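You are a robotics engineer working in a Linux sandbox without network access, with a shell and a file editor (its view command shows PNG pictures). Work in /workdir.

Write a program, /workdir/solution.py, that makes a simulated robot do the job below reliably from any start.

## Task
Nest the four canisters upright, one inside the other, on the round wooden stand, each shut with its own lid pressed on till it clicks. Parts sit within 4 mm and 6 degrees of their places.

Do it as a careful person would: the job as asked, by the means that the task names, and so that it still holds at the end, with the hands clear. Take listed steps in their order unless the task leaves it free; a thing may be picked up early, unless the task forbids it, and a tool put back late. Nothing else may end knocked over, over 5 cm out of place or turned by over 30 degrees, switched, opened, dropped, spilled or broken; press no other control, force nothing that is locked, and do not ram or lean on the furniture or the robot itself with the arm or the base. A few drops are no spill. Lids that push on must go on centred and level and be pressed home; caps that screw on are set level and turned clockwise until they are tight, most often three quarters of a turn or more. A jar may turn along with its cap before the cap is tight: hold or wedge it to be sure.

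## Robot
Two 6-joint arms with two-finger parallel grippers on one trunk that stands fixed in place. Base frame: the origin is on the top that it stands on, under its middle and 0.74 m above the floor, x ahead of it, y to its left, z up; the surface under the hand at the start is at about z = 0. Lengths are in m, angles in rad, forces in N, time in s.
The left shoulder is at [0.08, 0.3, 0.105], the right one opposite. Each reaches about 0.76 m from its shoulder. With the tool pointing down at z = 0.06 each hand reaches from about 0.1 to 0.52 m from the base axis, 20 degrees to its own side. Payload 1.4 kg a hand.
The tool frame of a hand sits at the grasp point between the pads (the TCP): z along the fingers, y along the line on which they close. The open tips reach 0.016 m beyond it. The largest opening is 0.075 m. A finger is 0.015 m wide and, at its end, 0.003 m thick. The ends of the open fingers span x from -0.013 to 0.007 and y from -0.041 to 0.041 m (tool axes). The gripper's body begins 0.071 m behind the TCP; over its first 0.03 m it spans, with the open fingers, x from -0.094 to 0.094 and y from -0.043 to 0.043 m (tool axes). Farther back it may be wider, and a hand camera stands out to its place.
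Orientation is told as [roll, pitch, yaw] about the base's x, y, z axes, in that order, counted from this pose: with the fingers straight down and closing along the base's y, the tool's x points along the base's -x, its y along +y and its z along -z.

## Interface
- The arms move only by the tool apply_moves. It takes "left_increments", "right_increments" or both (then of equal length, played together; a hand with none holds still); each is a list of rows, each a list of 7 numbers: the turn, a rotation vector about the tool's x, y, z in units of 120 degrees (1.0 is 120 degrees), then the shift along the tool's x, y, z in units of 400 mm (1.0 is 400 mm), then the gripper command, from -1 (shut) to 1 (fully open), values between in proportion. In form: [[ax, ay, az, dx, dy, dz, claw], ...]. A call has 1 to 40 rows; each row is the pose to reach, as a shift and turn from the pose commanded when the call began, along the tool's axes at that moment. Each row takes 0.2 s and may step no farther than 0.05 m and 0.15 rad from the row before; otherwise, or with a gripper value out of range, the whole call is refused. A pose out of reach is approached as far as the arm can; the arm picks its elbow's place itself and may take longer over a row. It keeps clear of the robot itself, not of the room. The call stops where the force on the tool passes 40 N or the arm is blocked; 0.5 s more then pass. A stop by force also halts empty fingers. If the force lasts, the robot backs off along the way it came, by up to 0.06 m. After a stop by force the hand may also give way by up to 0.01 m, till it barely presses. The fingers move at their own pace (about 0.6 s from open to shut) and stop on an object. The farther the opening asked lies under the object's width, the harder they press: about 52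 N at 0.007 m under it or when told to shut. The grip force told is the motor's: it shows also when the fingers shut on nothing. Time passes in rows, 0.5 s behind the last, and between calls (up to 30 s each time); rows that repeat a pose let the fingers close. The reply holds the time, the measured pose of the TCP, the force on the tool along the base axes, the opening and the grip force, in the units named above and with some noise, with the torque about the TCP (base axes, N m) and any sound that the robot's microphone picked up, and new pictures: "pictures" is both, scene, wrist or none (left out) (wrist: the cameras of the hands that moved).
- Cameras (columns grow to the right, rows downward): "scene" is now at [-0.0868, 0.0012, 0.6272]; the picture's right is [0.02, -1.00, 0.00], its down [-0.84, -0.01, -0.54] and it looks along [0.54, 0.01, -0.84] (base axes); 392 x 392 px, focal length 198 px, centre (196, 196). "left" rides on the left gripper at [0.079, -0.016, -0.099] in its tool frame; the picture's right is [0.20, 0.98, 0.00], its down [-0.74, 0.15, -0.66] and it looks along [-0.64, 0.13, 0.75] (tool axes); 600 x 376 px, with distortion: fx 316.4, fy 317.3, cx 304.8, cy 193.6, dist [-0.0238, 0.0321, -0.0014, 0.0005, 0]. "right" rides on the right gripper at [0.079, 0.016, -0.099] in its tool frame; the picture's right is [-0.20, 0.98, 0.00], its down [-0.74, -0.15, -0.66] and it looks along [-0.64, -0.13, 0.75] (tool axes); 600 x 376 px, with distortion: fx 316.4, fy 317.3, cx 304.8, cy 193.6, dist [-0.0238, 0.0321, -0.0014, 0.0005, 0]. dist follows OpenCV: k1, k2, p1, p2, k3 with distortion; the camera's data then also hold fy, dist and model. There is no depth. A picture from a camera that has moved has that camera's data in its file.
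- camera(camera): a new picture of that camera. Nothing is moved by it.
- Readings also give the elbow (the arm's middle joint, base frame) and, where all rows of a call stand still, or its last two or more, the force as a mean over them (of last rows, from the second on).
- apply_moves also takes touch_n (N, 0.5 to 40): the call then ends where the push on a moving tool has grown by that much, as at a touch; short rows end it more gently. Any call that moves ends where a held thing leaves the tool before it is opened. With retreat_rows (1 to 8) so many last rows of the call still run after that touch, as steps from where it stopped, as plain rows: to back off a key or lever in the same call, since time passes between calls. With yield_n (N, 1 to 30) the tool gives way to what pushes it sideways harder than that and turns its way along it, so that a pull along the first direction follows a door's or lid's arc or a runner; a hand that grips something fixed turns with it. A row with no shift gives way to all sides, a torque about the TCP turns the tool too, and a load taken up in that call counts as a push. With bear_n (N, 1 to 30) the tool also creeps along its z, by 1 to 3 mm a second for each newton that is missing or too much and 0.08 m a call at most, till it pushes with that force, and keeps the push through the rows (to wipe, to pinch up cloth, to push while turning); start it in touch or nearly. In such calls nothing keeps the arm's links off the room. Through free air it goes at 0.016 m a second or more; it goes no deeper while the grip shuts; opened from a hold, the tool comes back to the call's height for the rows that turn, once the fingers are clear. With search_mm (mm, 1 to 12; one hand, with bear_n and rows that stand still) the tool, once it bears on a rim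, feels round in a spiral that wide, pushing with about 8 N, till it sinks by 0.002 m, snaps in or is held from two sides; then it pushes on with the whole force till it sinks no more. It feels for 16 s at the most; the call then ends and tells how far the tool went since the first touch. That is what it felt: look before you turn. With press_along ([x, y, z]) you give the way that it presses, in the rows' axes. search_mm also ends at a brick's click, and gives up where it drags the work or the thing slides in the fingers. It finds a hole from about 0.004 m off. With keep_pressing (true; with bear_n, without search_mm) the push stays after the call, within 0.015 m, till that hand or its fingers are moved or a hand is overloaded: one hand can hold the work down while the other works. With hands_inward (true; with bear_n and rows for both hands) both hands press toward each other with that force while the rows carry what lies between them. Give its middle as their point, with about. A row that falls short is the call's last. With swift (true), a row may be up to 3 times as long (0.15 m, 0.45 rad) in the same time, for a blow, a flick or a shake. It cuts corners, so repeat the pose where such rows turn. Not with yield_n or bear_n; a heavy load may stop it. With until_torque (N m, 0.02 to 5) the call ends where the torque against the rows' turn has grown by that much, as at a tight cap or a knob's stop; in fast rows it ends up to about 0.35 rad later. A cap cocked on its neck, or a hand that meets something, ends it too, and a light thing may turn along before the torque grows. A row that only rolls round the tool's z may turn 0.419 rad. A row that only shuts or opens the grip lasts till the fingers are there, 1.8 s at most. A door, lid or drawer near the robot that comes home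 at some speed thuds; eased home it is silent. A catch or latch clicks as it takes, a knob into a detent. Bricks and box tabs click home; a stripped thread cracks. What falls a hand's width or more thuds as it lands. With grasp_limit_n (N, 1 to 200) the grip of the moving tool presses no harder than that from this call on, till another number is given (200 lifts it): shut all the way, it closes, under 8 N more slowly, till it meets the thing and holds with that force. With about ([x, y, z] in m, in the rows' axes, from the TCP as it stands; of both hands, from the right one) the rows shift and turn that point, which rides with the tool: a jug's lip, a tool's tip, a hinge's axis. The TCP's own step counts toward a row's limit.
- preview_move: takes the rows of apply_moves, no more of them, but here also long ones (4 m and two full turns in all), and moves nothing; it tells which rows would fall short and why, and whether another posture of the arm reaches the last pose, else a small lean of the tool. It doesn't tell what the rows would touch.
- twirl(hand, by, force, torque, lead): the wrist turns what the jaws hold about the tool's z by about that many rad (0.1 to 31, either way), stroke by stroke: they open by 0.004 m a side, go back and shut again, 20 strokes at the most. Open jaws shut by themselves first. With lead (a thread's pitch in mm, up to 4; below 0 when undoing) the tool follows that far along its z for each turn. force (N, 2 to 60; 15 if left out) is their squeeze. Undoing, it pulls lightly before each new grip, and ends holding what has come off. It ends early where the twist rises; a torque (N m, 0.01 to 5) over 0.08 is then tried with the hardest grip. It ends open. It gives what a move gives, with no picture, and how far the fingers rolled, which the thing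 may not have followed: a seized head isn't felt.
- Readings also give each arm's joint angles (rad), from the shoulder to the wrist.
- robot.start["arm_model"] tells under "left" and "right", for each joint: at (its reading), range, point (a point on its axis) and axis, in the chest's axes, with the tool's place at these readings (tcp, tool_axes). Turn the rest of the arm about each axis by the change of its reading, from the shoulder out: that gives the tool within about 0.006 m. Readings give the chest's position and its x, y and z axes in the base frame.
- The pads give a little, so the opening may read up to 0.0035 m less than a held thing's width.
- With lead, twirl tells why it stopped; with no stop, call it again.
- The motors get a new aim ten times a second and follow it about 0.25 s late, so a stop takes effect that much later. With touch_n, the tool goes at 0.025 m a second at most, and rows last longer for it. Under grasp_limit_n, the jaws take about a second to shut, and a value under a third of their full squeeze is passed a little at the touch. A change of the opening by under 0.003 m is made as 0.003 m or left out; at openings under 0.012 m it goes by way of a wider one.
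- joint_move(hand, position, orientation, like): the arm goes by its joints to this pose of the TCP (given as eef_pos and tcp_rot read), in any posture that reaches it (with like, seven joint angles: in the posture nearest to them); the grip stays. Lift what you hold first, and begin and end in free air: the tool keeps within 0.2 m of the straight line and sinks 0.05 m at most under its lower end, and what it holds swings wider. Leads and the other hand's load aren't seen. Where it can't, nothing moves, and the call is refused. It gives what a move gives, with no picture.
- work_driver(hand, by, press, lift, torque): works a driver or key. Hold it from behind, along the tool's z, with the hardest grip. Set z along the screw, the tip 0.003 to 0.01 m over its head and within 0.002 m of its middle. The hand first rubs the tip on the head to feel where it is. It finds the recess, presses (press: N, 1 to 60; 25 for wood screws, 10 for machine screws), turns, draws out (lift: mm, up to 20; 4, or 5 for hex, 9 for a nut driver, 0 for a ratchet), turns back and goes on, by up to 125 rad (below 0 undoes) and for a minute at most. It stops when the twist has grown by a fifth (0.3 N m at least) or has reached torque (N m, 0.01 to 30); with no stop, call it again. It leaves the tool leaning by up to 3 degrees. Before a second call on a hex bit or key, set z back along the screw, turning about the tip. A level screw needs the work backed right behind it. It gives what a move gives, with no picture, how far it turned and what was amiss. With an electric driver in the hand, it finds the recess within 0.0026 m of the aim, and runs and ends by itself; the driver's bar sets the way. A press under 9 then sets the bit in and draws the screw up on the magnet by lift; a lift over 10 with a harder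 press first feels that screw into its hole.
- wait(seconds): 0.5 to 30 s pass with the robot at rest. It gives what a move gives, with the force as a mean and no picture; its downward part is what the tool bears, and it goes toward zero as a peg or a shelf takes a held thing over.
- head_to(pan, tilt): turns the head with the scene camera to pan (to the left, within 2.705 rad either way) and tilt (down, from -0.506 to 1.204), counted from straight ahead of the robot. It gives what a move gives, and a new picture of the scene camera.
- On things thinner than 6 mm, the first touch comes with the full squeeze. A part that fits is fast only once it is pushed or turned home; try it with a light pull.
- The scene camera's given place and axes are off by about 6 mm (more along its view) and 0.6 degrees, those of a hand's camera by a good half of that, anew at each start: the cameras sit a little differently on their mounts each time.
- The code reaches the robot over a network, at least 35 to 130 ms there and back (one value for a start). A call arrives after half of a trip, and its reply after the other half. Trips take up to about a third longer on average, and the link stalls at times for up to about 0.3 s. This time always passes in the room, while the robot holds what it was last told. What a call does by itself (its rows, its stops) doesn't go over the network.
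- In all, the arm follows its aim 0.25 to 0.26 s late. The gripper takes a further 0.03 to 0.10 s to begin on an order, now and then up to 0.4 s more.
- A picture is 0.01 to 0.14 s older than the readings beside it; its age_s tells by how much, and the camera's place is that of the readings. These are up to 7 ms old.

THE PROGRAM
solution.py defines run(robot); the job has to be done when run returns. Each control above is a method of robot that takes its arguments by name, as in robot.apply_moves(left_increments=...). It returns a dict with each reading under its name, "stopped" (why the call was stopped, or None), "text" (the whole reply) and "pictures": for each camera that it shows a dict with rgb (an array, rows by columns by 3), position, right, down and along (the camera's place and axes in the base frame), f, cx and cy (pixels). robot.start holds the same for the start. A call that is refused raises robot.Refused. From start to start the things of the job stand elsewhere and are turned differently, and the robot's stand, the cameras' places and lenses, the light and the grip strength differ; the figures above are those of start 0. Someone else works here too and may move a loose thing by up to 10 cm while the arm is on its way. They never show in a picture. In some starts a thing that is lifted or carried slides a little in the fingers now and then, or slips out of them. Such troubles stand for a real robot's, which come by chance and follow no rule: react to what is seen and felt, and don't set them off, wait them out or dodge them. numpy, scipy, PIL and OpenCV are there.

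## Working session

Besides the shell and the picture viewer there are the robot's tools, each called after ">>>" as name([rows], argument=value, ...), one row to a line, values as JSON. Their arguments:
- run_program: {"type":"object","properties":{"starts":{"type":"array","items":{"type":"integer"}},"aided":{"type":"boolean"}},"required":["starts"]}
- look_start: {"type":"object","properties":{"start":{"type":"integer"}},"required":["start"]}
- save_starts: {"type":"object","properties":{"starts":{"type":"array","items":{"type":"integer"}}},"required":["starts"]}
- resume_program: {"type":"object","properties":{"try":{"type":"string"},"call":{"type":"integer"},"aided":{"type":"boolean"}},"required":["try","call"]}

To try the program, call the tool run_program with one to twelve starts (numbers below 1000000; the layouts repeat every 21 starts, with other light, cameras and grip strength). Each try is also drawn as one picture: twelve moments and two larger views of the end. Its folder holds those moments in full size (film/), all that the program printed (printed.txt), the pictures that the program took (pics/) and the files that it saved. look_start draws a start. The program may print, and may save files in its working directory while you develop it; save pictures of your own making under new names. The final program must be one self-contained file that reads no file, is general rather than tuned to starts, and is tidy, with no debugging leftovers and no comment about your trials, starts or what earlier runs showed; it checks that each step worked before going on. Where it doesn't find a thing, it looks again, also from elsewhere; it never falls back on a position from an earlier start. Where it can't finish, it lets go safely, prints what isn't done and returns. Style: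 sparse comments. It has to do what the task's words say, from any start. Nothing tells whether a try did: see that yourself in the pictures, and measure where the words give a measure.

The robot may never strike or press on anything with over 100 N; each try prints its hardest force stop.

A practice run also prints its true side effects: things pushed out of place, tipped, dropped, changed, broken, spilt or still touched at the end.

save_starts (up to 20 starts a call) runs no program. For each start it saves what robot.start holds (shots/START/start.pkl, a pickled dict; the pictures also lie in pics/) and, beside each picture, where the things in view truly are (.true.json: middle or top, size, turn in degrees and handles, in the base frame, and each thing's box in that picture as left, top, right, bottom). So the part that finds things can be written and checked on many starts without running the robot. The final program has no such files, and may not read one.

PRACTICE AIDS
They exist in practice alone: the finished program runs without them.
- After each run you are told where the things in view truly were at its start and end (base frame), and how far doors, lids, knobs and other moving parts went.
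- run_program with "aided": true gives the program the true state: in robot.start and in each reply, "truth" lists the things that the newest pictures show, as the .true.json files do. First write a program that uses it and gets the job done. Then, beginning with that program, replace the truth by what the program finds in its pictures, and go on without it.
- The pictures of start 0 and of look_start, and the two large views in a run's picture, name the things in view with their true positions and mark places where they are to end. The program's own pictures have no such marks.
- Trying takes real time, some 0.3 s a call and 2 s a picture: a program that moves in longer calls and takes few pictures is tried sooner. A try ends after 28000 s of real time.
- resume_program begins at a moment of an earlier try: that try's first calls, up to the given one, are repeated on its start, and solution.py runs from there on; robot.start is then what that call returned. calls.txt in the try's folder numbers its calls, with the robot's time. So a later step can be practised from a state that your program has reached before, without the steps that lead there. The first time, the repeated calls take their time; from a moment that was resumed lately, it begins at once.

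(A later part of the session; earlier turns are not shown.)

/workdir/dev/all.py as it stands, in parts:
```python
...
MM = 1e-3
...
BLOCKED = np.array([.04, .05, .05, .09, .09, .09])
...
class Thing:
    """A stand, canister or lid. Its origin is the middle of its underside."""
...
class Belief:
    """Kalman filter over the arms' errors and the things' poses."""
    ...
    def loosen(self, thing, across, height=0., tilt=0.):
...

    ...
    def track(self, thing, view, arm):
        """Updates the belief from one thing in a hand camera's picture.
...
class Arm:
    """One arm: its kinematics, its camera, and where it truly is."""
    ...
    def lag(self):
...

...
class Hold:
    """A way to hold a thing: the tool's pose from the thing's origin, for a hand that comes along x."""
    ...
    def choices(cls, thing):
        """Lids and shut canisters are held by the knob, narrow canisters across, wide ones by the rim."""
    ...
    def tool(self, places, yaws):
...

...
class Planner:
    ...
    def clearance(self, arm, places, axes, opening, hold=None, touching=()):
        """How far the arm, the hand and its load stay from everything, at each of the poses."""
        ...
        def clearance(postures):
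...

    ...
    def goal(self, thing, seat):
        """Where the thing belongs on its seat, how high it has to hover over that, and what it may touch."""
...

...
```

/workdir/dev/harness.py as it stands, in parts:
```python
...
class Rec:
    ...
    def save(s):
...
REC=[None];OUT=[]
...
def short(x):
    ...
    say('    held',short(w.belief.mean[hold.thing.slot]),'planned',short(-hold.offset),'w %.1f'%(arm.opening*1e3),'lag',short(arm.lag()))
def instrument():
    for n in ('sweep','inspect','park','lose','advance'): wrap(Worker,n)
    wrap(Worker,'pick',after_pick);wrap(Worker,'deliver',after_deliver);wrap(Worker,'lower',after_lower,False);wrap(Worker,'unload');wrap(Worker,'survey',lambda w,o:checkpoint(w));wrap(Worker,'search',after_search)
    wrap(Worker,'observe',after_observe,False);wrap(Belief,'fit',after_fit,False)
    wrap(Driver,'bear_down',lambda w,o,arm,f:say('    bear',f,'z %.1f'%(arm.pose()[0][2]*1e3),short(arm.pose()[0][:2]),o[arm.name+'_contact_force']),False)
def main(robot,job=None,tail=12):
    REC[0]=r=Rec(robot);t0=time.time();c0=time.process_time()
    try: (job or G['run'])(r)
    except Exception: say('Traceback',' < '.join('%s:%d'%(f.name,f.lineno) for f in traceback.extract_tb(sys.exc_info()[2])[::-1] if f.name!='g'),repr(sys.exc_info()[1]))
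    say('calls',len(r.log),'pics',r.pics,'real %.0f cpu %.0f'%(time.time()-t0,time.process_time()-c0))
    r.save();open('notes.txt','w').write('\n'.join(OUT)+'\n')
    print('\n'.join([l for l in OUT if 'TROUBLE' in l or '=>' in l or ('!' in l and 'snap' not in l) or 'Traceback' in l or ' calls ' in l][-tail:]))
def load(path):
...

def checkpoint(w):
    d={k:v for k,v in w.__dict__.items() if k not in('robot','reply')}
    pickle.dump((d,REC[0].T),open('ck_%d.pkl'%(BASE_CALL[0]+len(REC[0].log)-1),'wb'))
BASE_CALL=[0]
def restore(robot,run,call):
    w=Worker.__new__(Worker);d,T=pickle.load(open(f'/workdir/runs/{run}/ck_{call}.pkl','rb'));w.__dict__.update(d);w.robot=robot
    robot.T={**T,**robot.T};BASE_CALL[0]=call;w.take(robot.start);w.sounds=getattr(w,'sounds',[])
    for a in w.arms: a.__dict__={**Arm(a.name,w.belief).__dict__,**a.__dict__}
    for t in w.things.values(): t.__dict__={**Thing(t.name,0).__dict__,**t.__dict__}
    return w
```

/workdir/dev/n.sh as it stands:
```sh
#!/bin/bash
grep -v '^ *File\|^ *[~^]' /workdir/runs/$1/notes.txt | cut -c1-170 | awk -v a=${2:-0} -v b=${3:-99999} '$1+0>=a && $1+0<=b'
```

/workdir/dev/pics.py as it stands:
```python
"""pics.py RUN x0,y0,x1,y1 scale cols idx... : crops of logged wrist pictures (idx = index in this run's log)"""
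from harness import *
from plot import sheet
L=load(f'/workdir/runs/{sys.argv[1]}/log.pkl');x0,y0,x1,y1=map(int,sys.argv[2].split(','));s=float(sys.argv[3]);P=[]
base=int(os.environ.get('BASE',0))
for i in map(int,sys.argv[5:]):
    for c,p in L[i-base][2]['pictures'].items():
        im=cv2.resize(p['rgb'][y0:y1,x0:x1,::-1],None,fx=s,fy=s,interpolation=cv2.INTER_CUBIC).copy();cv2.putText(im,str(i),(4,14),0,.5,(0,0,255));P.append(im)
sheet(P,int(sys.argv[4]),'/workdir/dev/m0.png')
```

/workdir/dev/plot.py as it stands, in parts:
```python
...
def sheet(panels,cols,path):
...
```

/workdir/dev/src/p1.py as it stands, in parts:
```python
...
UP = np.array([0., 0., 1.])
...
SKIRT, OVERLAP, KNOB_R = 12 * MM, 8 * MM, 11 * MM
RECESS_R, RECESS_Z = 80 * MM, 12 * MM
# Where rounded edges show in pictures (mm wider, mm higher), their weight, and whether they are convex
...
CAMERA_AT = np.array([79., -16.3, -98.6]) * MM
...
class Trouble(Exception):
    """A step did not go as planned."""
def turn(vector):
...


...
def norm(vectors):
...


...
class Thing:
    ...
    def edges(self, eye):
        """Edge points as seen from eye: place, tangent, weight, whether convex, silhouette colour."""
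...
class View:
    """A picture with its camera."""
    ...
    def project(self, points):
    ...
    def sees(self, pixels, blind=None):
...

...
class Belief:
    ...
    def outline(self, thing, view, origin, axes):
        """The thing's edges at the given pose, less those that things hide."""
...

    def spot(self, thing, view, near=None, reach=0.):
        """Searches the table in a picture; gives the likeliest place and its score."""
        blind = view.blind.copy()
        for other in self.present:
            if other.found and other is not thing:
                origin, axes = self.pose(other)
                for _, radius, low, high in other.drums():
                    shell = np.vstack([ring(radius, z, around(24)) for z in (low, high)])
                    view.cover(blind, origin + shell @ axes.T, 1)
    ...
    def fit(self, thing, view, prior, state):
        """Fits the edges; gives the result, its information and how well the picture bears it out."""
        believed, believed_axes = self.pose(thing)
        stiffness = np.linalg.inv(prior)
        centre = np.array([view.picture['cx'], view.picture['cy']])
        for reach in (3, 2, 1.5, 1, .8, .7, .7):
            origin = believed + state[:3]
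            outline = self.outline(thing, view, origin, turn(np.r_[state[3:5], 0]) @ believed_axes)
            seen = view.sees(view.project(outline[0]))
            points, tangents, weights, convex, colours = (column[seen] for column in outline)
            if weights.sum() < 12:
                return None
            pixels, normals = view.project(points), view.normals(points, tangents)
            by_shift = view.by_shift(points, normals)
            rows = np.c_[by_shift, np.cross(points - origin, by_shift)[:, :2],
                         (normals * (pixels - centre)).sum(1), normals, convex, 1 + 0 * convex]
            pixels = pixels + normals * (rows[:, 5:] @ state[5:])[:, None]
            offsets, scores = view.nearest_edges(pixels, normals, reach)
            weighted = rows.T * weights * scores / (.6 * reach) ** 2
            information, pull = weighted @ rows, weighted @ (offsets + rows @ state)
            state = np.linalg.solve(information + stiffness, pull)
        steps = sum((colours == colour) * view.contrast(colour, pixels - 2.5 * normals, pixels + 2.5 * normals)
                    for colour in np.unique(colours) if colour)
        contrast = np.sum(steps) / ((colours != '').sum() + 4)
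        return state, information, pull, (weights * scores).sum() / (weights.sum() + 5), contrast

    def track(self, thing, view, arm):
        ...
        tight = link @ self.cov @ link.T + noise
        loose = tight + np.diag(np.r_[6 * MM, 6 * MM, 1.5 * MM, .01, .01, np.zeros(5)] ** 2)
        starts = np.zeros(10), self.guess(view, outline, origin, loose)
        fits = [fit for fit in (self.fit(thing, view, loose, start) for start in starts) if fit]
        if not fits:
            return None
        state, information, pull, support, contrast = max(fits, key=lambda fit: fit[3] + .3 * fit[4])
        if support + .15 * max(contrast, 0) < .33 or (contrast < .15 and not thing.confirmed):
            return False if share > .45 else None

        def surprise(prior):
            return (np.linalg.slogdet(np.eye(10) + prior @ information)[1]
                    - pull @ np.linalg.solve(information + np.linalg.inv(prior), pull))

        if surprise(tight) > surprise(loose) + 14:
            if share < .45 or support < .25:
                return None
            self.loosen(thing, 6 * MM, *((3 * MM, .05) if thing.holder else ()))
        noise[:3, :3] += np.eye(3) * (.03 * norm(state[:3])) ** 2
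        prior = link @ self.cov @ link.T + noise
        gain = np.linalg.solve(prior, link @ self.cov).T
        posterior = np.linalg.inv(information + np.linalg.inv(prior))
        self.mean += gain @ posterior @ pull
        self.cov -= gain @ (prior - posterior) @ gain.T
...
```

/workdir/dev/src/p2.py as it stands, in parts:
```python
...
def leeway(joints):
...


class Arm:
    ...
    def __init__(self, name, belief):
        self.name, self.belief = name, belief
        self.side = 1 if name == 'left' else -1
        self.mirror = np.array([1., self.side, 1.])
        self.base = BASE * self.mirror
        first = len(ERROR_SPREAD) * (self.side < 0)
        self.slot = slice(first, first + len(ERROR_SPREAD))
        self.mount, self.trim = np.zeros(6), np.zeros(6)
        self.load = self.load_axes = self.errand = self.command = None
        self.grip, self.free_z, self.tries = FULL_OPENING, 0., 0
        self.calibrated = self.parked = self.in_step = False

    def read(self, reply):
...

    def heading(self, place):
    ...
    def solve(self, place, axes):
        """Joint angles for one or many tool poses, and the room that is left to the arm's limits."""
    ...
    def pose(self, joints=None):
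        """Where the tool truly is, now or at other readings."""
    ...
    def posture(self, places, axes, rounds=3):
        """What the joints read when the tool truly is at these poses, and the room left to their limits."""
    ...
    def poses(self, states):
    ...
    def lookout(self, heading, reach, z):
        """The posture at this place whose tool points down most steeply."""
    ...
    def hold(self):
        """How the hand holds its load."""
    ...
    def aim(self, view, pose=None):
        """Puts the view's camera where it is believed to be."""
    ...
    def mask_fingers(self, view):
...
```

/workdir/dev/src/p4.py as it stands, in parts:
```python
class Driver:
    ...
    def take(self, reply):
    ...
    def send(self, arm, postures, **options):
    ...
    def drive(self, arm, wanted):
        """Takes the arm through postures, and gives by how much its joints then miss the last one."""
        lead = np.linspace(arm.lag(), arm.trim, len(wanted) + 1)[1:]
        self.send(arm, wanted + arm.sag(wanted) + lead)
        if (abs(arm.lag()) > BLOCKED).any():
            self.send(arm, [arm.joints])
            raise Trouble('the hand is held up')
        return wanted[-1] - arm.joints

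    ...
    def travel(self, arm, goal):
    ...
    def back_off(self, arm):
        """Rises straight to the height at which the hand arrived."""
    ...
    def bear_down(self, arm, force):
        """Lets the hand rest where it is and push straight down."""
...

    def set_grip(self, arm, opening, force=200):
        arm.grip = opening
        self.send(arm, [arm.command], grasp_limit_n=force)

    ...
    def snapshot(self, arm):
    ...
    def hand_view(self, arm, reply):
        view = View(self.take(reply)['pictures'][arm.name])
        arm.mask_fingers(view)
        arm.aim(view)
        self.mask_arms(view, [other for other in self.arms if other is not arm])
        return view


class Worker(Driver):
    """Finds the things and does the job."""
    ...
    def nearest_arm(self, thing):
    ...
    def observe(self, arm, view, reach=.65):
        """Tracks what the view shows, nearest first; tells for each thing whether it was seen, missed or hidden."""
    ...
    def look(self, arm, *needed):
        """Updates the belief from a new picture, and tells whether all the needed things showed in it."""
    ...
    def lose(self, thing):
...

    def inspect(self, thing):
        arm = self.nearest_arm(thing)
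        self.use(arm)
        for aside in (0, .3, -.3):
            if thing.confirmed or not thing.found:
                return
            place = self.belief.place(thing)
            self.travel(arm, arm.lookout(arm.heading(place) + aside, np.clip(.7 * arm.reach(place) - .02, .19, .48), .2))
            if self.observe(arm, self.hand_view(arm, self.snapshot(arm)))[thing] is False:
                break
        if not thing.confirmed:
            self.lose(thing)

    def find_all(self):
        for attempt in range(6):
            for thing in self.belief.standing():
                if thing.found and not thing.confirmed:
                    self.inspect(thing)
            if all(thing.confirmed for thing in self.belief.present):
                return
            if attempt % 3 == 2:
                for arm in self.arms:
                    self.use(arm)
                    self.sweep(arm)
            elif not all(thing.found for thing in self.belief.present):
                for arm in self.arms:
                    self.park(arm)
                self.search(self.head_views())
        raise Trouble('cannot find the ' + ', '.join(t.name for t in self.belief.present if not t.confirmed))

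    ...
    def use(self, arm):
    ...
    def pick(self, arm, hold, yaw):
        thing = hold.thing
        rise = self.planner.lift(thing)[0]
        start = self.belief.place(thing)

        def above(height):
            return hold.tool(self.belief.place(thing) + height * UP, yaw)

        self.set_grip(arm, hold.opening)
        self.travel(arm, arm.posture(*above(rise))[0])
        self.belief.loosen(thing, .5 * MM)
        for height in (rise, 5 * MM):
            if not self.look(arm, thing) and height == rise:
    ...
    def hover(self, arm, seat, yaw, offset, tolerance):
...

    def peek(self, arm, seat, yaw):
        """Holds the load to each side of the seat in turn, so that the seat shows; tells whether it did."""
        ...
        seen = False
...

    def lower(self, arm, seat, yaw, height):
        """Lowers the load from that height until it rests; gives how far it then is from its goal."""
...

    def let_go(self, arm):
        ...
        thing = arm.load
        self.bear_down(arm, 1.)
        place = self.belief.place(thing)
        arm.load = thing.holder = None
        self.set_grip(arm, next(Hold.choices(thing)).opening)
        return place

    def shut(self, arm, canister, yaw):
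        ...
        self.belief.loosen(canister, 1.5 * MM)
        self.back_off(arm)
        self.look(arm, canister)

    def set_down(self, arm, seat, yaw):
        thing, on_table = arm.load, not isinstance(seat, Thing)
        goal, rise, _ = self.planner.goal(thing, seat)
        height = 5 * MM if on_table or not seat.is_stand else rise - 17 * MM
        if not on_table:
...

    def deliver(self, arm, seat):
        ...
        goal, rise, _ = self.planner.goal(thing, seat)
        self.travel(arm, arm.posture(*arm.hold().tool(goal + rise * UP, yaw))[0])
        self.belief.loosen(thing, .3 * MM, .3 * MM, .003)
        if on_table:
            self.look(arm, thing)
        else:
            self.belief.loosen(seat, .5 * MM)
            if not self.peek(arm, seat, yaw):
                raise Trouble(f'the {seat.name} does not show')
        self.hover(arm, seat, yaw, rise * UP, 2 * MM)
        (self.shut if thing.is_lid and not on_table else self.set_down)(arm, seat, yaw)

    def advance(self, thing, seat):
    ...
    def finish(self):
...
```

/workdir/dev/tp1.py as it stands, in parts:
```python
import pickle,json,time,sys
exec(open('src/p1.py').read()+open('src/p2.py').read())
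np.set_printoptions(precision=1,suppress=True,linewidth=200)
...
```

```bash
cd /workdir/dev && python - <<'E'
s=open('src/p4.py').read()
s=s.replace('''        self.bear_down(arm, 1.)
        place = self.belief.place(thing)
        arm.load = thing.holder = None
        self.set_grip(arm, next(Hold.choices(thing)).opening)
        return place
''','''        self.ease_off(arm)
        place = self.belief.place(thing)
        arm.load = thing.holder = None
        arm.in_step = False
        self.set_grip(arm, next(Hold.choices(thing)).opening)
        return place
''')
s=s.replace('''            self.bear_down(arm, 1.)
            self.belief.loosen(canister''','''            self.ease_off(arm)
            self.belief.loosen(canister''')
s=s.replace('''    def set_grip(self''','''    def ease_off(self, arm):
        """Takes the push off, in two goes, as the arm springs back."""
        for _ in range(2):
            self.bear_down(arm, 0.)

    def set_grip(self''')
s=s.replace('''        if (abs(arm.lag()) > BLOCKED).any():
            self.send(arm, [arm.joints])
''','''        if arm.in_step and (abs(arm.lag()) > BLOCKED).any():
            arm.in_step = False
            self.send(arm, [arm.joints])
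''')
s=s.replace('''            self.set_grip(arm, hold.opening)
            self.belief.loosen(thing, 5 * MM)
''','''            arm.in_step = False
            self.set_grip(arm, hold.opening)
            self.belief.loosen(thing, 5 * MM)
''')
open('src/p4.py','w').write(s)
E
cat > res.sh <<'E'
#!/bin/bash
# res.sh RUN CALL : make solution.py resume from that checkpoint; no args: whole job
if [ -z "$1" ]; then J="None"; else J="lambda r: harness.restore(r,'$1',$2).finish()"; fi
cat > /workdir/solution.py <<F
import sys; sys.path.insert(0,'/workdir/dev')
import harness
harness.instrument()
def run(robot):
    harness.main(robot,$J,${3:-16})
F
E
chmod +x res.sh; ./res.sh 014_start17 55
```

```text
(no output)
```

>>> resume_program(try="014_start17", call=55, aided=true)

```text
start 17: the program ran to its end; ended at 1038 s after 413 calls; force stops 0; side effects: nest sugar lid is still touched; picture: runs/020_start17/film.png
truly, at the start (base frame, m): wooden stand middle [0.375, -0.25, 0.011], turned -90.0 degrees; flour canister middle [0.518, 0.015, 0.062], turned 178.0 degrees; sugar canister middle [0.587, -0.308, 0.048], turned -117.0 degrees; coffee canister middle [0.438, -0.473, 0.035], turned -96.0 degrees; tea canister middle [0.429, 0.157, 0.021], turned 152.0 degrees; large canister lid middle [0.299, -0.451, 0.014], turned -180.0 degrees; medium canister lid middle [0.158, -0.158, 0.014], turned -163.0 degrees; small canister lid middle [0.154, 0.06, 0.014], turned 80.0 degrees; tiny canister lid middle [0.416, -0.647, 0.014], turned 54.0 degrees
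truly, at the end (base frame, m): wooden stand middle [0.375, -0.25, 0.011], turned -90.0 degrees; flour canister middle [0.373, -0.251, 0.072], turned 173.0 degrees; sugar canister middle [0.382, -0.312, 0.207], turned -69.0 degrees; large canister lid middle [0.299, -0.451, 0.014], turned -180.0 degrees; medium canister lid middle [0.382, -0.313, 0.261], turned -131.0 degrees
328    TROUBLE in deliver the flour canister does not show
333    TROUBLE in deliver the flour canister does not show
338    TROUBLE in deliver the flour canister does not show
343    TROUBLE in deliver the flour canister does not show
377    TROUBLE in deliver the flour canister does not show
382    TROUBLE in deliver the flour canister does not show
387    TROUBLE in deliver the flour canister does not show
392    TROUBLE in deliver the flour canister does not show
423    TROUBLE in deliver the flour canister does not show
428    TROUBLE in deliver the flour canister does not show
433    TROUBLE in deliver the flour canister does not show
438    TROUBLE in deliver the flour canister does not show
468    TROUBLE in deliver the flour canister does not show
468    TROUBLE in park no free way
468 Traceback travel:1025 < park:1201 < finish:1380 < <lambda>:5 < main:81 Trouble('no free way')
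468 calls 414 pics 100 real 1109 cpu 63
```

```bash
cd /workdir/dev && ./n.sh 020_start17 86 345 | grep -v 'bear\|park' | cut -c1-150
```

```text
 88    ! None snap
 94     see tea+47/57/3.4 flo+49/55/1.7
 94     =>  tiny lid true [ 0.  0. 34.] tilt 0 
 94 advance tea coffee
 94 pick right tea p0.86 y-0 0.875
 97     see tea+48/56/1.1
101     see tea+42/35/1.6
106     see tea+43/37/0.9
106     held [  9.3  -0.  -61.6   0.9  -1.5] planned [  9.1   0.  -63. ] w 22.9 lag [  1.4 -11.4 -10.   17.6   2.7  -4.8]
106 deliver right coffee
110     see tea+54/59/0.1 cof+49/81/1.9 sug+56/66/1.6
112     see tea+54/56/0.2
116     see cof+57/65/0.6
119     rests at [-0.2  0.2 -0.6] held tilt [ 0.2 -4. ] w 22.9
125     see cof+61/88/2.3
125     =>  tea true [2. 0. 4.] tilt 0 believed [ 0.5 -0.9  3.9]
126 advance small lid coffee
126 pick right small lid p0.20 y-0 1.294
130     see sma+59/86/2.0
133     see sma+53/76/0.3
137     see sma+45/47/0.5
137     held [  2.8  -0.1 -29.9  -3.9  -0.5] planned [  2.5   0.  -30.7] w 22.6 lag [  0.5  -8.8 -10.7   8.5   1.3  -0.6]
137 deliver right coffee
141     see sma+57/78/0.1 tea+60/76/1.8 cof+43/78/1.0 sug+59/77/3.5
143     see sma+57/80/0.1 tea+56/76/2.0 cof+47/74/0.4
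148     rests at [-0.8 -1.5  0.2] held tilt [-2.   0.7] w 22.6
152    ! None snap
158     see cof+59/81/2.0
158     =>  small lid true [ 0.  0. 61.] tilt 0 
158 advance coffee sugar
158 pick right coffee p0.74 y-0 -0.446
161     see cof+61/81/1.7
164     see cof+58/80/0.7
168     see cof+57/76/0.5
168     held [  8.4  -0.  -90.2   1.6  -0.6] planned [  8.    0.  -90.8] w 22.6 lag [ -2.   -4.6 -13.   22.3  -1.9  -2. ]
168 deliver right sugar
172     see cof+56/71/0.1
174     see cof+57/73/0.1
174    TROUBLE in deliver the sugar canister does not show
174 unload right
174 deliver right sugar
177     see cof+56/71/0.1
179     see cof+56/73/0.1
179    TROUBLE in deliver the sugar canister does not show
179 unload right
179 deliver right sugar
182     see cof+56/71/0.1
184     see cof+55/73/0.1
184    TROUBLE in deliver the sugar canister does not show
184 unload right
184 deliver right sugar
187     see cof+56/71/0.1
189     see cof+56/73/0.1
189    TROUBLE in deliver the sugar canister does not show
189 unload right
189 deliver right [320. -60.   0.]
192     see cof+43/53/0.6 flo+62/70/3.2
200     rests at [-0.5 -0.2 -0.8] held tilt [4.4 0.7] w 22.6
206     see cof+50/62/0.7 flo+57/55/1.0
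206 advance coffee sugar
206 pick right coffee p0.74 y-0 0.746
209     see cof+57/80/0.5 flo+61/52/2.2
212     see cof+45/50/0.5 flo+62/18/3.2
216     see cof+43/38/0.3 flo+66/53/2.2
216     held [  7.7   0.1 -90.3   1.4   0.6] planned [  8.    0.  -90.8] w 22.6 lag [-0.8 -5.9 -1.2 13.  -4.7 -0.9]
216 deliver right sugar
220     see cof+57/71/0.1
222     see cof+57/73/0.1
222    TROUBLE in deliver the sugar canister does not show
222 unload right
222 deliver right sugar
225     see cof+57/71/0.1
227     see cof+57/72/0.1
227    TROUBLE in deliver the sugar canister does not show
227 unload right
227 deliver right sugar
230     see cof+56/71/0.1 sug+56/77/2.1
232     see cof+57/73/0.1
236     see cof+68/75/0.3 sug+52/83/0.9
242     rests at [-2.1 -0.3 -1.6] held tilt [2.4 2.7] w 22.6
248     see sug+68/85/1.1
248     =>  coffee true [2. 0. 4.] tilt 0 believed [-1.  -0.3  4. ]
248 advance medium lid sugar
248 pick right medium lid p0.60 y-0 0.243
252     see med+61/85/4.6 sta+59/43/1.3 lar+65/85/1.2
255     see med+64/87/0.7 sta+58/43/2.0 lar+64/85/0.9
259     see med+51/43/1.4 sta+59/34/2.2 lar+64/86/0.7
259     held [  6.9  -0.  -30.6   2.    0.7] planned [  6.6   0.  -30.5] w 22.9 lag [-3.4 -1.7 -7.8  8.  -2.8 -9. ]
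259 deliver right sugar
263     see med+58/74/0.1 sug+58/75/1.9
265     see med+58/75/0.1
271     rests at [ 1.  -1.1 -0.2] held tilt [2.4 2.3] w 22.9
276    ! None snap
282     see sug+62/78/1.7
282     =>  medium lid true [ 0.  0. 88.] tilt 0 
282 advance flour stand
282 pick right flour p0.60 y-77 0.234
285     see flo+60/89/2.5
287     see flo+57/76/2.8
292     see flo+60/74/2.0
292     held [   4.6   75.7 -115.9   -6.6   -0.2] planned [   5.3   77.  -114.4] w 3.8 lag [ 0.9 10.2  7.6  8.2 -1.5  0.3]
292 deliver right stand
296     see flo+61/75/1.8 sta+59/80/1.8 sug+61/82/3.7
298     see flo+65/73/1.9
302     see flo+65/75/2.7 sug+48/66/1.7
306     rests at [-1.5 -1.3 -2.2] held tilt [-12.2   1.7] w 3.8
312     see flo+59/72/2.5 sug+57/73/1.7
312     =>  flour true [-2. -1. 10.] tilt 0 believed [-2.4 -2.1 11.9]
312 advance sugar flour
312 pick right sugar p0.86 y-0 -0.732
315     see sug+71/87/0.7
318     see sug+63/86/0.8
323     see sug+66/87/0.5
323     held [   8.8   -0.1 -118.3   -0.6   -2.3] planned [   9.1    0.  -117. ] w 22.6 lag [ 1.8  8.2 -4.5 16.2  0.  -2.3]
323 deliver right flour
326     see sug+56/73/0.5
328     see sug+58/72/0.3
328    TROUBLE in deliver the flour canister does not show
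328 unload right
328 deliver right flour
331     see sug+58/72/0.3
333     see sug+57/71/0.2
333    TROUBLE in deliver the flour canister does not show
333 unload right
333 deliver right flour
336     see sug+57/72/0.2
338     see sug+57/71/0.1
338    TROUBLE in deliver the flour canister does not show
338 unload right
338 deliver right flour
341     see sug+57/71/0.1
343     see sug+58/72/0.1
343    TROUBLE in deliver the flour canister does not show
343 unload right
343 deliver right [260. -60.   0.]
```

```bash
cd /workdir/dev && python - <<'E'
from harness import *
a=Arm('left',Belief())
R=np.arange(.2,.66,.04);print('      ',' '.join('%4.2f'%r for r in R))
for z in (.03,.07,.11,.153,.18,.207,.24,.26,.271):
    out=[]
    for r in R:
        P=np.arange(-.3,1.2,.01);S=np.array([[0,r,z,0,p,0] for p in P]);room=a.solve(*a.poses(S))[1]
        out.append('%4.2f'%P[room>.05].min() if (room>.05).any() else '  - ')
    print('%.3f '%z,' '.join(out))
E
BASE=55 python pics.py 020_start17 0,0,600,376 .7 3 116 125 172 236 248 326
```

```text
       0.20 0.24 0.28 0.32 0.36 0.40 0.44 0.48 0.52 0.56 0.60 0.64
0.030  -0.30 -0.30 -0.30 -0.30 -0.26 -0.16 -0.04 0.12 0.28 0.44 0.59 0.75
0.070  -0.30 -0.30 -0.30 -0.25 -0.16 -0.07 0.04 0.18 0.34 0.49 0.65 0.80
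0.110  -0.29 -0.24 -0.19 -0.12 -0.05 0.04 0.13 0.26 0.42 0.56 0.71 0.86
0.153  -0.05 -0.04 -0.02 0.03 0.09 0.16 0.24 0.37 0.51 0.65 0.79 0.94
0.180  0.10 0.08 0.09 0.12 0.17 0.23 0.31 0.44 0.58 0.71 0.85 0.99
0.207  0.23 0.20 0.20 0.22 0.26 0.32 0.39 0.51 0.65 0.78 0.91 1.05
0.240  0.39 0.34 0.33 0.34 0.37 0.42 0.49 0.61 0.74 0.86 0.99 1.13
0.260  0.47 0.42 0.40 0.41 0.44 0.48 0.56 0.68 0.79 0.91 1.04 1.18
0.271  0.52 0.47 0.45 0.45 0.47 0.52 0.60 0.71 0.83 0.94 1.07   - 
```

View /workdir/dev/m0.png

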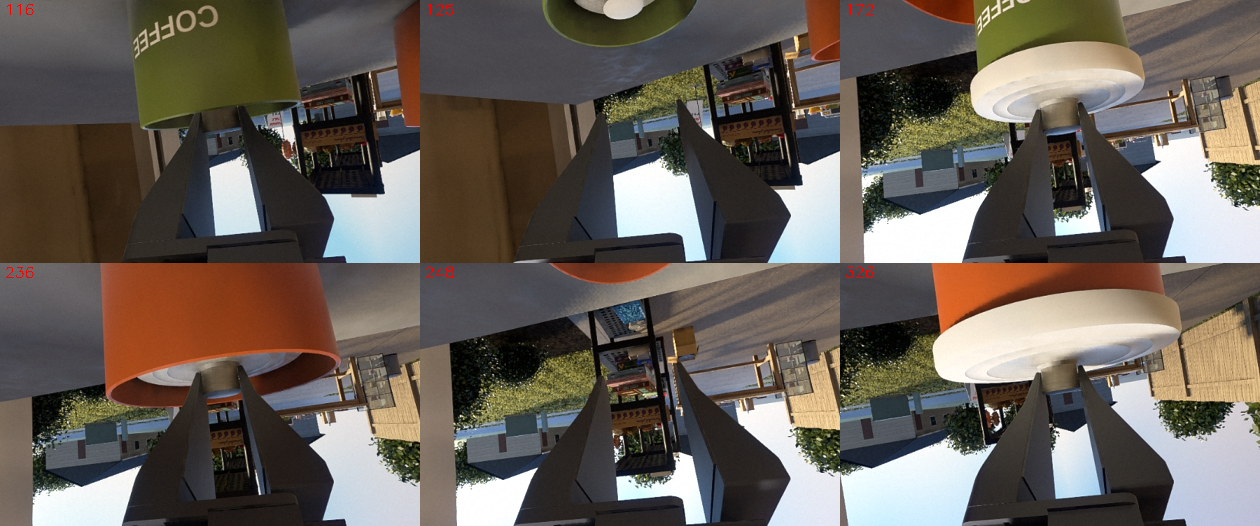

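```bash
cd /workdir/dev && python - <<'E'
from harness import *
from plot import sheet
L=load('/workdir/runs/020_start17/log.pkl');P=[]
for i,x,y in ((326,390,30),(326,125,90),(236,390,100),(236,140,120),(172,250,100),(263,400,80)):
    p=list(L[i-55][2]['pictures'].values())[0];im=cv2.resize(p['rgb'][y:y+80,x:x+105,::-1],None,fx=4,fy=4,interpolation=cv2.INTER_CUBIC)[::-1,::-1].copy();P.append(im)
sheet(P,3,'m0.png')
E
```

```text
(no output)
```

View /workdir/dev/m0.png

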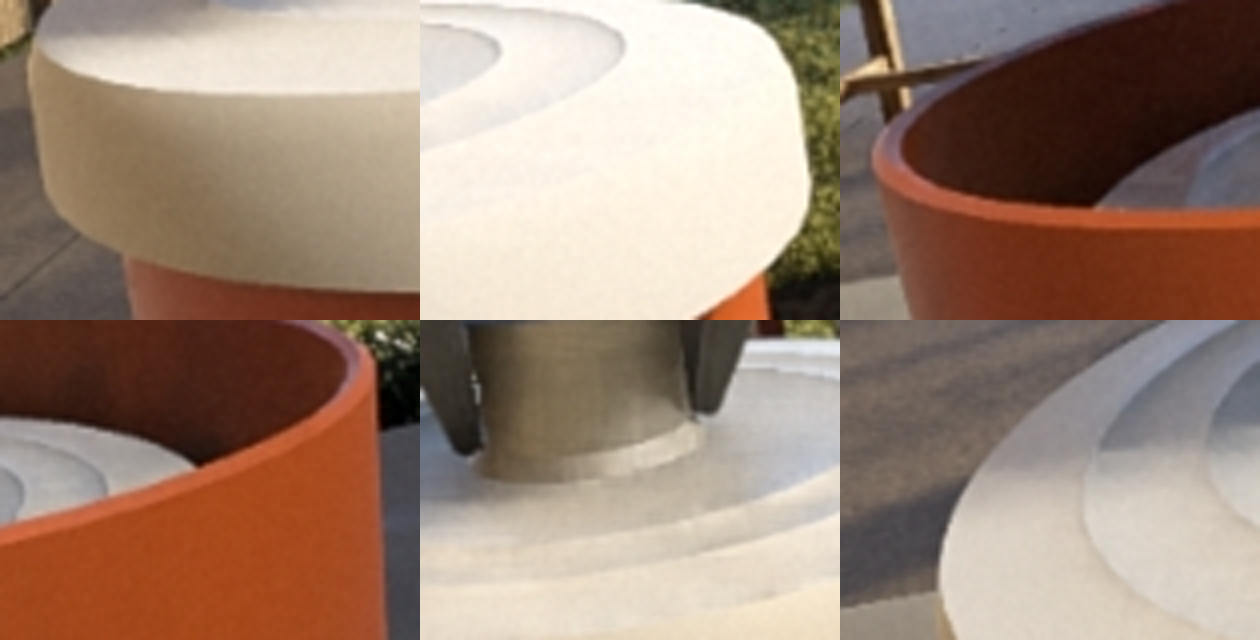

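```bash
cd /workdir/dev && python - <<'E'
s=open('src/p1.py').read()
s=s.replace("RECESS_R, RECESS_Z = 80 * MM, 12 * MM","RECESS_R, RECESS_Z = 80 * MM, 10 * MM")
s=s.replace('''        seen = view.sees(view.project(outline[0]))
        share = outline[2][seen].sum() / max(outline[2].sum(), .5 * thing.edges(np.ones(3))[2].sum())
        distance = norm(view.eye - origin)
        if share < .25 or outline[2][seen].sum() < 15 or distance > .65:
            return None
''','''        share, distance = self.share(thing, view), norm(view.eye - origin)
        if share < .2 or distance > .65:
            return None
''')
s=s.replace('''    def spot(self, thing, view''','''    def share(self, thing, view):
        """How much of the thing's edges the view should show, from 0 to 1."""
        points, _, weights, *_ = self.outline(thing, view, *self.pose(thing))
        shown = weights[view.sees(view.project(points))].sum()
        return shown / thing.edges(np.ones(3))[2].sum() * (shown > 15)

    def spot(self, thing, view''')
s=s.replace("return False if share > .45 else None","return False if share > .35 else None").replace("if share < .45 or support < .25:","if share < .35 or support < .25:")
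open('src/p1.py','w').write(s)

s=open('src/p4.py').read()
a=s.index('    def peek(');b=s.index('    def lower(')
s=s[:a]+'''    def peek(self, arm, seat, yaw, sides):
        """Holds the load beside the seat so that both show; tells whether they did."""
        place, rise, _ = self.planner.goal(arm.load, seat)
        grid = np.array([[-back, side * aside, -down] for back in (0, .6, 1.3, 2, 2.6) for side in sides
                         for aside in (.4, .8, 1.3, 2) for down in (0, .4)])
        offsets = grid * [seat.radius, seat.radius, rise] @ turn(yaw * UP).T
        poses = arm.hold().tool(place + rise * UP + offsets, np.full(len(grid), yaw))
        self.go_to_see(arm, [seat], arm.posture(*poses)[0], 2 * norm(offsets))
        return self.look(arm, arm.load, seat)

'''+s[b:]
a=s.index('    def inspect(');b=s.index('    def find_all(')
s=s[:a]+'''    def go_to_see(self, arm, things, postures, costs):
        """Goes to that one of the postures from which the things show best for its cost."""
        gaps = self.planner.clearance(arm, *arm.pose(postures), arm.opening, arm.load and arm.hold())
        merits, now = 30 * np.minimum(gaps - 15 * MM, 0) - costs - 10 * (leeway(postures) < .03), arm.joints
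        arm.mask_fingers(arm.view)
        for i, arm.joints in enumerate(postures):
            arm.aim(arm.view)
            merits[i] += np.mean([min(self.belief.share(thing, arm.view), .7) for thing in things])
        arm.joints = now
        self.travel(arm, postures[merits.argmax()])

    def overlook(self, arm, things, aside=0.):
        """Takes the empty hand to where its camera looks down on the things."""
        place = self.belief.place(things[0]) + things[0].top * UP
        postures = np.array([arm.lookout(arm.heading(place) + aside + turned, reach, z) for turned in (-.2, 0, .2)
                             for reach in np.clip(arm.reach(place) - np.arange(0, .3, .05), .17, .5)
                             for z in (.12, .17, .22, .26)])
        places, axes = arm.pose(postures)
        rays = places + axes @ (CAMERA_AT * arm.mirror) - place
        self.go_to_see(arm, things, postures, abs(norm(rays) - .2) - .5 * rays[:, 2] / norm(rays))

    def inspect(self, thing):
        arm = self.nearest_arm(thing)
        self.use(arm)
        for aside in (0, .35, -.35):
            if thing.confirmed or not thing.found:
                return
            self.overlook(arm, [thing], aside)
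            if self.observe(arm, self.hand_view(arm, self.snapshot(arm)))[thing] is False:
                break
        if not thing.confirmed:
            self.lose(thing)

'''+s[b:]
s=s.replace('''        view = View(self.take(reply)['pictures'][arm.name])
        arm.mask_fingers(view)''','''        view = arm.view = View(self.take(reply)['pictures'][arm.name])
        arm.mask_fingers(view)''')
s=s.replace('''        self.travel(arm, arm.posture(*arm.hold().tool(goal + rise * UP, yaw))[0])
        self.belief.loosen(thing, .3 * MM, .3 * MM, .003)
        if on_table:
            self.look(arm, thing)
        else:
            self.belief.loosen(seat, .5 * MM)
            if not self.peek(arm, seat, yaw):
                raise Trouble(f'the {seat.name} does not show')
        self.hover(arm, seat, yaw, rise * UP, 2 * MM)
''','''        self.belief.loosen(thing, .3 * MM, .3 * MM, .003)
        if not on_table:
            self.belief.loosen(seat, .5 * MM)
            if not sum(self.peek(arm, seat, yaw, sides) for sides in ([[1], [-1]] if thing.is_lid else [[1, -1]])):
                raise Trouble(f'the {seat.name} does not show')
        self.travel(arm, arm.posture(*arm.hold().tool(self.planner.goal(thing, seat)[0] + rise * UP, yaw))[0])
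        if on_table:
            self.look(arm, thing)
        self.hover(arm, seat, yaw, rise * UP, 2 * MM)
''').replace("        goal, rise, _ = self.planner.goal(thing, seat)\n        self.belief.loosen(thing, .3","        rise = self.planner.goal(thing, seat)[1]\n        self.belief.loosen(thing, .3")
s=s.replace('''        self.back_off(arm)
        self.look(arm, thing)
''','''        self.back_off(arm)
        if not on_table:
            self.belief.loosen(seat, MM)
            self.overlook(arm, [seat, thing])
            self.look(arm, thing, seat)
''')
s=s.replace('''        self.back_off(arm)
        self.look(arm, canister)
''','''        self.back_off(arm)
''')
open('src/p4.py','w').write(s)
s=open('src/p2.py').read()
s=s.replace("self.errand = self.command = None","self.errand = self.command = self.view = None")
open('src/p2.py','w').write(s)

s=open('harness.py').read()
s=s.replace("def instrument():","""STATES=[]
def bare(w):
    V=[a.view for a in w.arms]
    for a in w.arms: a.view=None
    d=pickle.dumps(({k:v for k,v in w.__dict__.items() if k not in('robot','reply')},REC[0].T))
    for a,v in zip(w.arms,V): a.view=v
    return d
def keep_states():
    f=Worker.observe
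    def g(w,arm,view,*a):
        i=[i for i,l in enumerate(REC[0].log) if l[2] is w.reply][0]
        STATES.append((i,arm.name,sys._getframe(3).f_code.co_name,bare(w)));return f(w,arm,view,*a)
    Worker.observe=g
def instrument():
    keep_states()""")
s=s.replace("r.save();","r.save();pickle.dump(STATES,open('states.pkl','wb'));")
s=s.replace("""    d={k:v for k,v in w.__dict__.items() if k not in('robot','reply')}
    pickle.dump((d,REC[0].T),open('ck_%d.pkl'%(BASE_CALL[0]+len(REC[0].log)-1),'wb'))""","""    open('ck_%d.pkl'%(BASE_CALL[0]+len(REC[0].log)-1),'wb').write(bare(w))""")
s=s.replace("    return w\n","""    for a in w.arms:
        p=dict(pickle.load(open('/workdir/dev/shots/0/start.pkl','rb'))['pictures'][a.name]);a.view=View(p)
    return w
""") if 'shots/0' not in s else s
open('harness.py','w').write(s)
E
ls shots/0 /workdir/runs/020_start17 | tr '\n' ' '; grep -n "return w" harness.py; ./res.sh 020_start17 158
```

```text
/workdir/runs/020_start17: calls.txt ck_125.pkl ck_158.pkl ck_206.pkl ck_248.pkl ck_282.pkl ck_312.pkl ck_361.pkl ck_407.pkl ck_452.pkl ck_94.pkl film film.png log.pkl notes.txt pics printed.txt solution.py 116:    return wls: cannot access 'shots/0': No such file or directory
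```

>>> resume_program(try="020_start17", call=158, aided=true)

```text
start 17: the program ran to its end; ended at 373 s after 0 calls; force stops 0; side effects: none; picture: runs/021_start17/film.png
truly, at the start (base frame, m): wooden stand middle [0.375, -0.25, 0.011], turned -90.0 degrees; flour canister middle [0.518, 0.015, 0.062], turned 178.0 degrees; sugar canister middle [0.587, -0.308, 0.048], turned -117.0 degrees; coffee canister middle [0.438, -0.473, 0.035], turned -96.0 degrees; tea canister middle [0.429, 0.157, 0.021], turned 152.0 degrees; large canister lid middle [0.299, -0.451, 0.014], turned -180.0 degrees; medium canister lid middle [0.158, -0.158, 0.014], turned -163.0 degrees; small canister lid middle [0.154, 0.06, 0.014], turned 80.0 degrees; tiny canister lid middle [0.416, -0.647, 0.014], turned 54.0 degrees
truly, at the end (base frame, m): wooden stand middle [0.375, -0.25, 0.011], turned -90.0 degrees; flour canister middle [0.518, 0.015, 0.062], turned 178.0 degrees; sugar canister middle [0.587, -0.308, 0.048], turned -117.0 degrees; coffee canister middle [0.437, -0.474, 0.035], turned -96.0 degrees; large canister lid middle [0.299, -0.451, 0.014], turned -180.0 degrees; medium canister lid middle [0.158, -0.158, 0.014], turned -163.0 degrees; small canister lid middle [0.437, -0.474, 0.075], turned -20.0 degrees
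158 Traceback restore:115 < <lambda>:5 < main:95 FileNotFoundError(2, 'No such file or directory')
158 calls 1 pics 0 real 0 cpu 0
```

```bash
cd /workdir/dev && sed -i 's#/workdir/dev/shots/0#/workdir/shots/0#' harness.py && ls /workdir/shots/0 | tr '\n' ' '
```

```text
pics start.pkl 
```

>>> resume_program(try="020_start17", call=158, aided=true)

```text
start 17: the program ran to its end; ended at 749 s after 167 calls; force stops 0; side effects: none; picture: runs/022_start17/film.png
truly, at the start (base frame, m): wooden stand middle [0.375, -0.25, 0.011], turned -90.0 degrees; flour canister middle [0.518, 0.015, 0.062], turned 178.0 degrees; sugar canister middle [0.587, -0.308, 0.048], turned -117.0 degrees; coffee canister middle [0.438, -0.473, 0.035], turned -96.0 degrees; tea canister middle [0.429, 0.157, 0.021], turned 152.0 degrees; large canister lid middle [0.299, -0.451, 0.014], turned -180.0 degrees; medium canister lid middle [0.158, -0.158, 0.014], turned -163.0 degrees; small canister lid middle [0.154, 0.06, 0.014], turned 80.0 degrees; tiny canister lid middle [0.416, -0.647, 0.014], turned 54.0 degrees
truly, at the end (base frame, m): wooden stand middle [0.375, -0.25, 0.011], turned -90.0 degrees; flour canister middle [0.374, -0.252, 0.072], turned 172.0 degrees; large canister lid middle [0.374, -0.252, 0.139], turned -139.0 degrees
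189     =>  coffee true [-3.  1.  4.] tilt 0 believed [-1.9  0.3  3.7]
225     =>  medium lid true [ 0.  0. 88.] tilt 0 
257     =>  flour true [ 0. -1. 10.] tilt 0 believed [-0.1 -1.1 10.2]
288     =>  sugar true [3. 0. 4.] tilt 0 believed [5.4 0.3 3.8]
298    TROUBLE in deliver no free way
323     =>  large lid true [  0.   0. 115.] tilt 0 
325 calls 168 pics 28 real 442 cpu 29
```

```bash
cd /workdir/dev && ./n.sh 022_start17 158 325 | grep -v 'bear [1-9][0-9]\|bear 0\|bear 6\|park' | cut -c1-130; BASE=158 python pics.py 022_start17 0,0,600,376 .7 3 $(./n.sh 022_start17 | grep 'see' | awk '{print $1}' | awk '($1>168&&$1<190)||($1>268&&$1<290)' | tr '\n' ' ')
```

```text
158 advance coffee sugar
158 pick right coffee p0.74 y-0 -0.446
161     see cof+62/81/1.7
164     see cof+58/79/0.8
168     see cof+58/77/0.6 sug+51/64/3.6
168     held [  7.1  -0.1 -90.1   0.3  -0.5] planned [  8.    0.  -90.8] w 22.6 lag [ -0.1 -10.1  -5.2  13.3  -1.   -2.1]
168 deliver right sugar
170     see cof+57/71/0.2 sug+72/87/0.1
176     see cof+67/74/0.3 sug+60/50/1.5
182     bear 3.0 z 92.9 [ 580.1 -316. ] [0.4, -0.3, 2.3]
182     rests at [-4.2 -1.  -1.4] held tilt [ 0.4 -0.3] w 22.6
189     see cof+76/88/2.8 sug+59/92/1.8
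189     =>  coffee true [-3.  1.  4.] tilt 0 believed [-1.9  0.3  3.7]
189 advance medium lid sugar
189 pick right medium lid p0.60 y-0 0.247
193     see med+61/83/6.2 sta+58/43/2.3 lar+65/85/0.9
196     see med+63/85/0.8 sta+59/41/1.4 lar+63/85/1.3
200     see med+50/44/0.9 sta+59/35/0.4 lar+64/86/1.1
200     held [  6.4  -0.1 -30.1   1.5   1.3] planned [  6.6   0.  -30.5] w 22.6 lag [ 1.2 -3.9 -3.9  8.5  3.7 -0.4]
200 deliver right sugar
203     see med+55/71/0.1 cof+60/71/1.7 sug+68/70/0.7
205     see med+61/78/0.1 cof+59/75/1.0 sug+63/83/6.6
215     bear 3.0 z 118.3 [ 583.2 -316.9] [4.5, -1.2, 3.7]
215     rests at [-1.  -0.2 -0. ] held tilt [2.1 2.9] w 22.6
220    ! None snap
225     =>  medium lid true [ 0.  0. 88.] tilt 0 
225 advance flour stand
225 pick right flour p0.60 y-77 0.234
228     see flo+60/90/0.6
231     see flo+54/79/3.0
235     see flo+58/75/3.2
235     held [   4.9   74.7 -115.5  -12.3    1. ] planned [   5.3   77.  -114.4] w 3.8 lag [ 0.6  8.9 -5.9 14.3  5.5  1.4]
235 deliver right stand
238     see flo+60/73/2.7 sta+59/77/1.8 lar+69/88/0.1
243     see flo+62/76/1.6 sug+54/70/3.4
250     bear 3.0 z 123.9 [ 383.9 -332.6] [-1.4, 0.4, 0.3]
250     rests at [-0.  -1.  -0.5] held tilt [-16.5   2.7] w 3.8
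257     see flo+54/85/1.8 sta+63/53/0.9 lar+72/94/0.7
257     =>  flour true [ 0. -1. 10.] tilt 0 believed [-0.1 -1.1 10.2]
257 advance sugar flour
257 pick right sugar p0.86 y-0 -0.734
260     see sug+70/89/1.1
263     see sug+65/87/0.5
268     see sug+66/87/0.3
268     held [   8.5   -0.2 -117.7   -1.3   -1.9] planned [   9.1    0.  -117. ] w 22.6 lag [  1.5  12.6 -11.3  20.    2.1   1.4]
268 deliver right flour
271     see sug+57/71/0.3 flo+78/40/0.2
276     see sug+72/80/0.8 flo+56/71/2.1
281     bear 3.0 z 130.8 [ 370.3 -257.7] [1.4, -0.9, 2.0]
281     rests at [-0.2  0.4 -1. ] held tilt [ 1.9 -2. ] w 22.6
288     see sug+78/95/1.5 flo+56/92/5.2 lar+66/86/0.9
288     =>  sugar true [3. 0. 4.] tilt 0 believed [5.4 0.3 3.8]
288 advance large lid flour
288 pick right large lid p0.20 y-0 -0.576
291     see lar+70/92/1.8
294     see lar+69/91/0.6
298     see lar+63/78/0.7
298     held [  2.4  -0.  -30.2   0.1   0.6] planned [  2.5   0.  -30.7] w 22.6 lag [-3.7 -5.  -8.8  8.7 -5.7 -5.3]
298 deliver right flour
298    TROUBLE in deliver no free way
298 unload right
298 deliver right flour
301     see lar+57/59/0.8 flo+67/87/3.7 sug+72/84/1.1
303     see lar+67/88/0.1 flo+52/66/2.7
313     bear 3.0 z 155.6 [ 374.9 -257.2] [-0.4, 0.4, 2.3]
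313     rests at [0.1 0.3 0.2] held tilt [ 2.1 -4.4] w 22.6
318    ! None snap
323     =>  large lid true [  0.   0. 115.] tilt 0 
325 calls 168 pics 28 real 442 cpu 29
```

View /workdir/dev/m0.png

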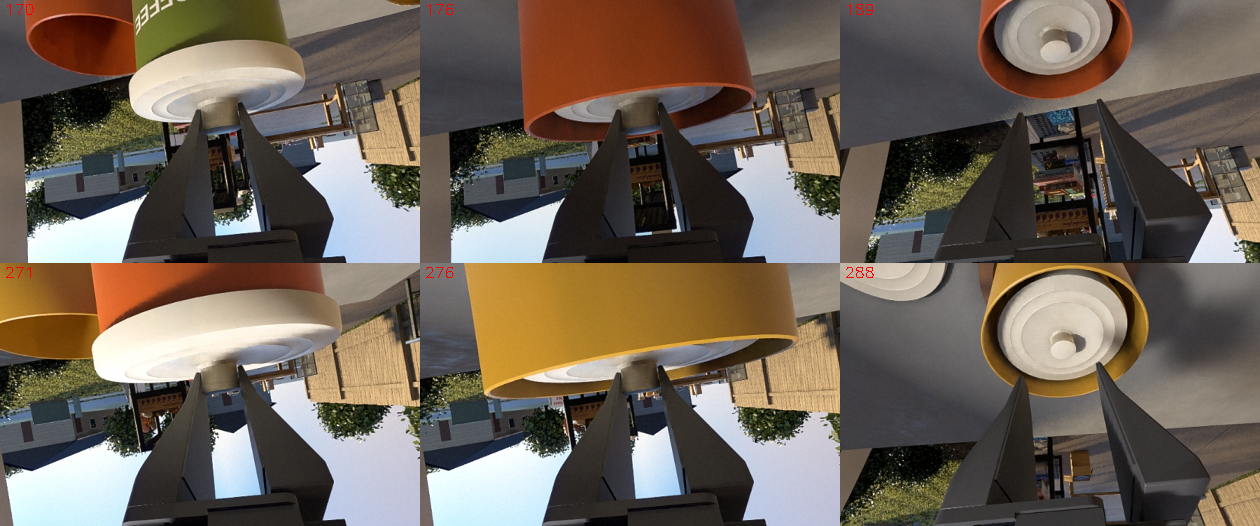

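```bash
cd /workdir/dev && cat > off.py <<'E'
"""offline access to the state before each look"""
from harness import *
import harness
def looks(run):
    L=load(f'/workdir/runs/{run}/log.pkl');S=pickle.load(open(f'/workdir/runs/{run}/states.pkl','rb'))
    for i,side,caller,d in S: yield i,side,caller,d,L[i][2]
def worker(d,reply,side):
    w=Worker.__new__(Worker);D,T=pickle.loads(d);w.__dict__.update(D)
    arm=[a for a in w.arms if a.name==side][0]
    for t in w.things.values(): t.__dict__={**Thing(t.name,0).__dict__,**t.__dict__}
    return w,arm,w.hand_view(arm,reply),T
def draw(w,arm,view,things,s=3,box=None):
    arm.aim(view);im=cv2.resize(view.picture['rgb'][:,:,::-1],None,fx=s,fy=s,interpolation=cv2.INTER_CUBIC).copy();allp=[]
    for t in things:
        o=w.belief.outline(t,view,*w.belief.pose(t));px=view.project(o[0]);ok=view.sees(px)&(o[2]>0);allp.append(px[ok])
        for p,c in zip(px[ok],o[3][ok]): cv2.circle(im,(p*s*16).round().astype(int).tolist(),20,(255,0,0) if c>0 else (0,255,0),-1,cv2.LINE_AA,4)
    allp=np.vstack(allp)*s;lo=np.maximum(allp.min(0)-15,0).astype(int);hi=(allp.max(0)+15).astype(int)
    return im[lo[1]:hi[1],lo[0]:hi[0]]
E
python - <<'E'
from off import *
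for i,side,caller,d,r in looks('022_start17'):
    if i+158==288:
        w,arm,v,T=worker(d,r,side);a,b=w.things['sugar canister'],w.things['flour canister']
        print(short(w.belief.place(a)-w.belief.place(b)),short(w.belief.place(a)),short(w.belief.place(b)),np.sqrt(np.diag(w.belief.cov))[b.slot]*1e3)
        for t in (a,b):
            print(w.belief.track(t,v,arm),short(w.belief.place(a)),short(w.belief.place(b)),short(arm.pose()[0]))
        cv2.imwrite('m0.png',draw(w,arm,v,[a,b],4))
E
```

```text
[0.6 0.1 4.1] [ 379.4 -257.4   14.1] [ 378.8 -257.5   10. ] [1.6 1.5 0.3 1.6 1.7]
True [ 380.4 -257.6   14.1] [ 378.4 -257.4   10. ] [ 328.3 -263.8  220.3]
True [ 380.3 -257.5   14. ] [ 374.9 -257.7   10.2] [ 328.3 -264.   219.5]
```

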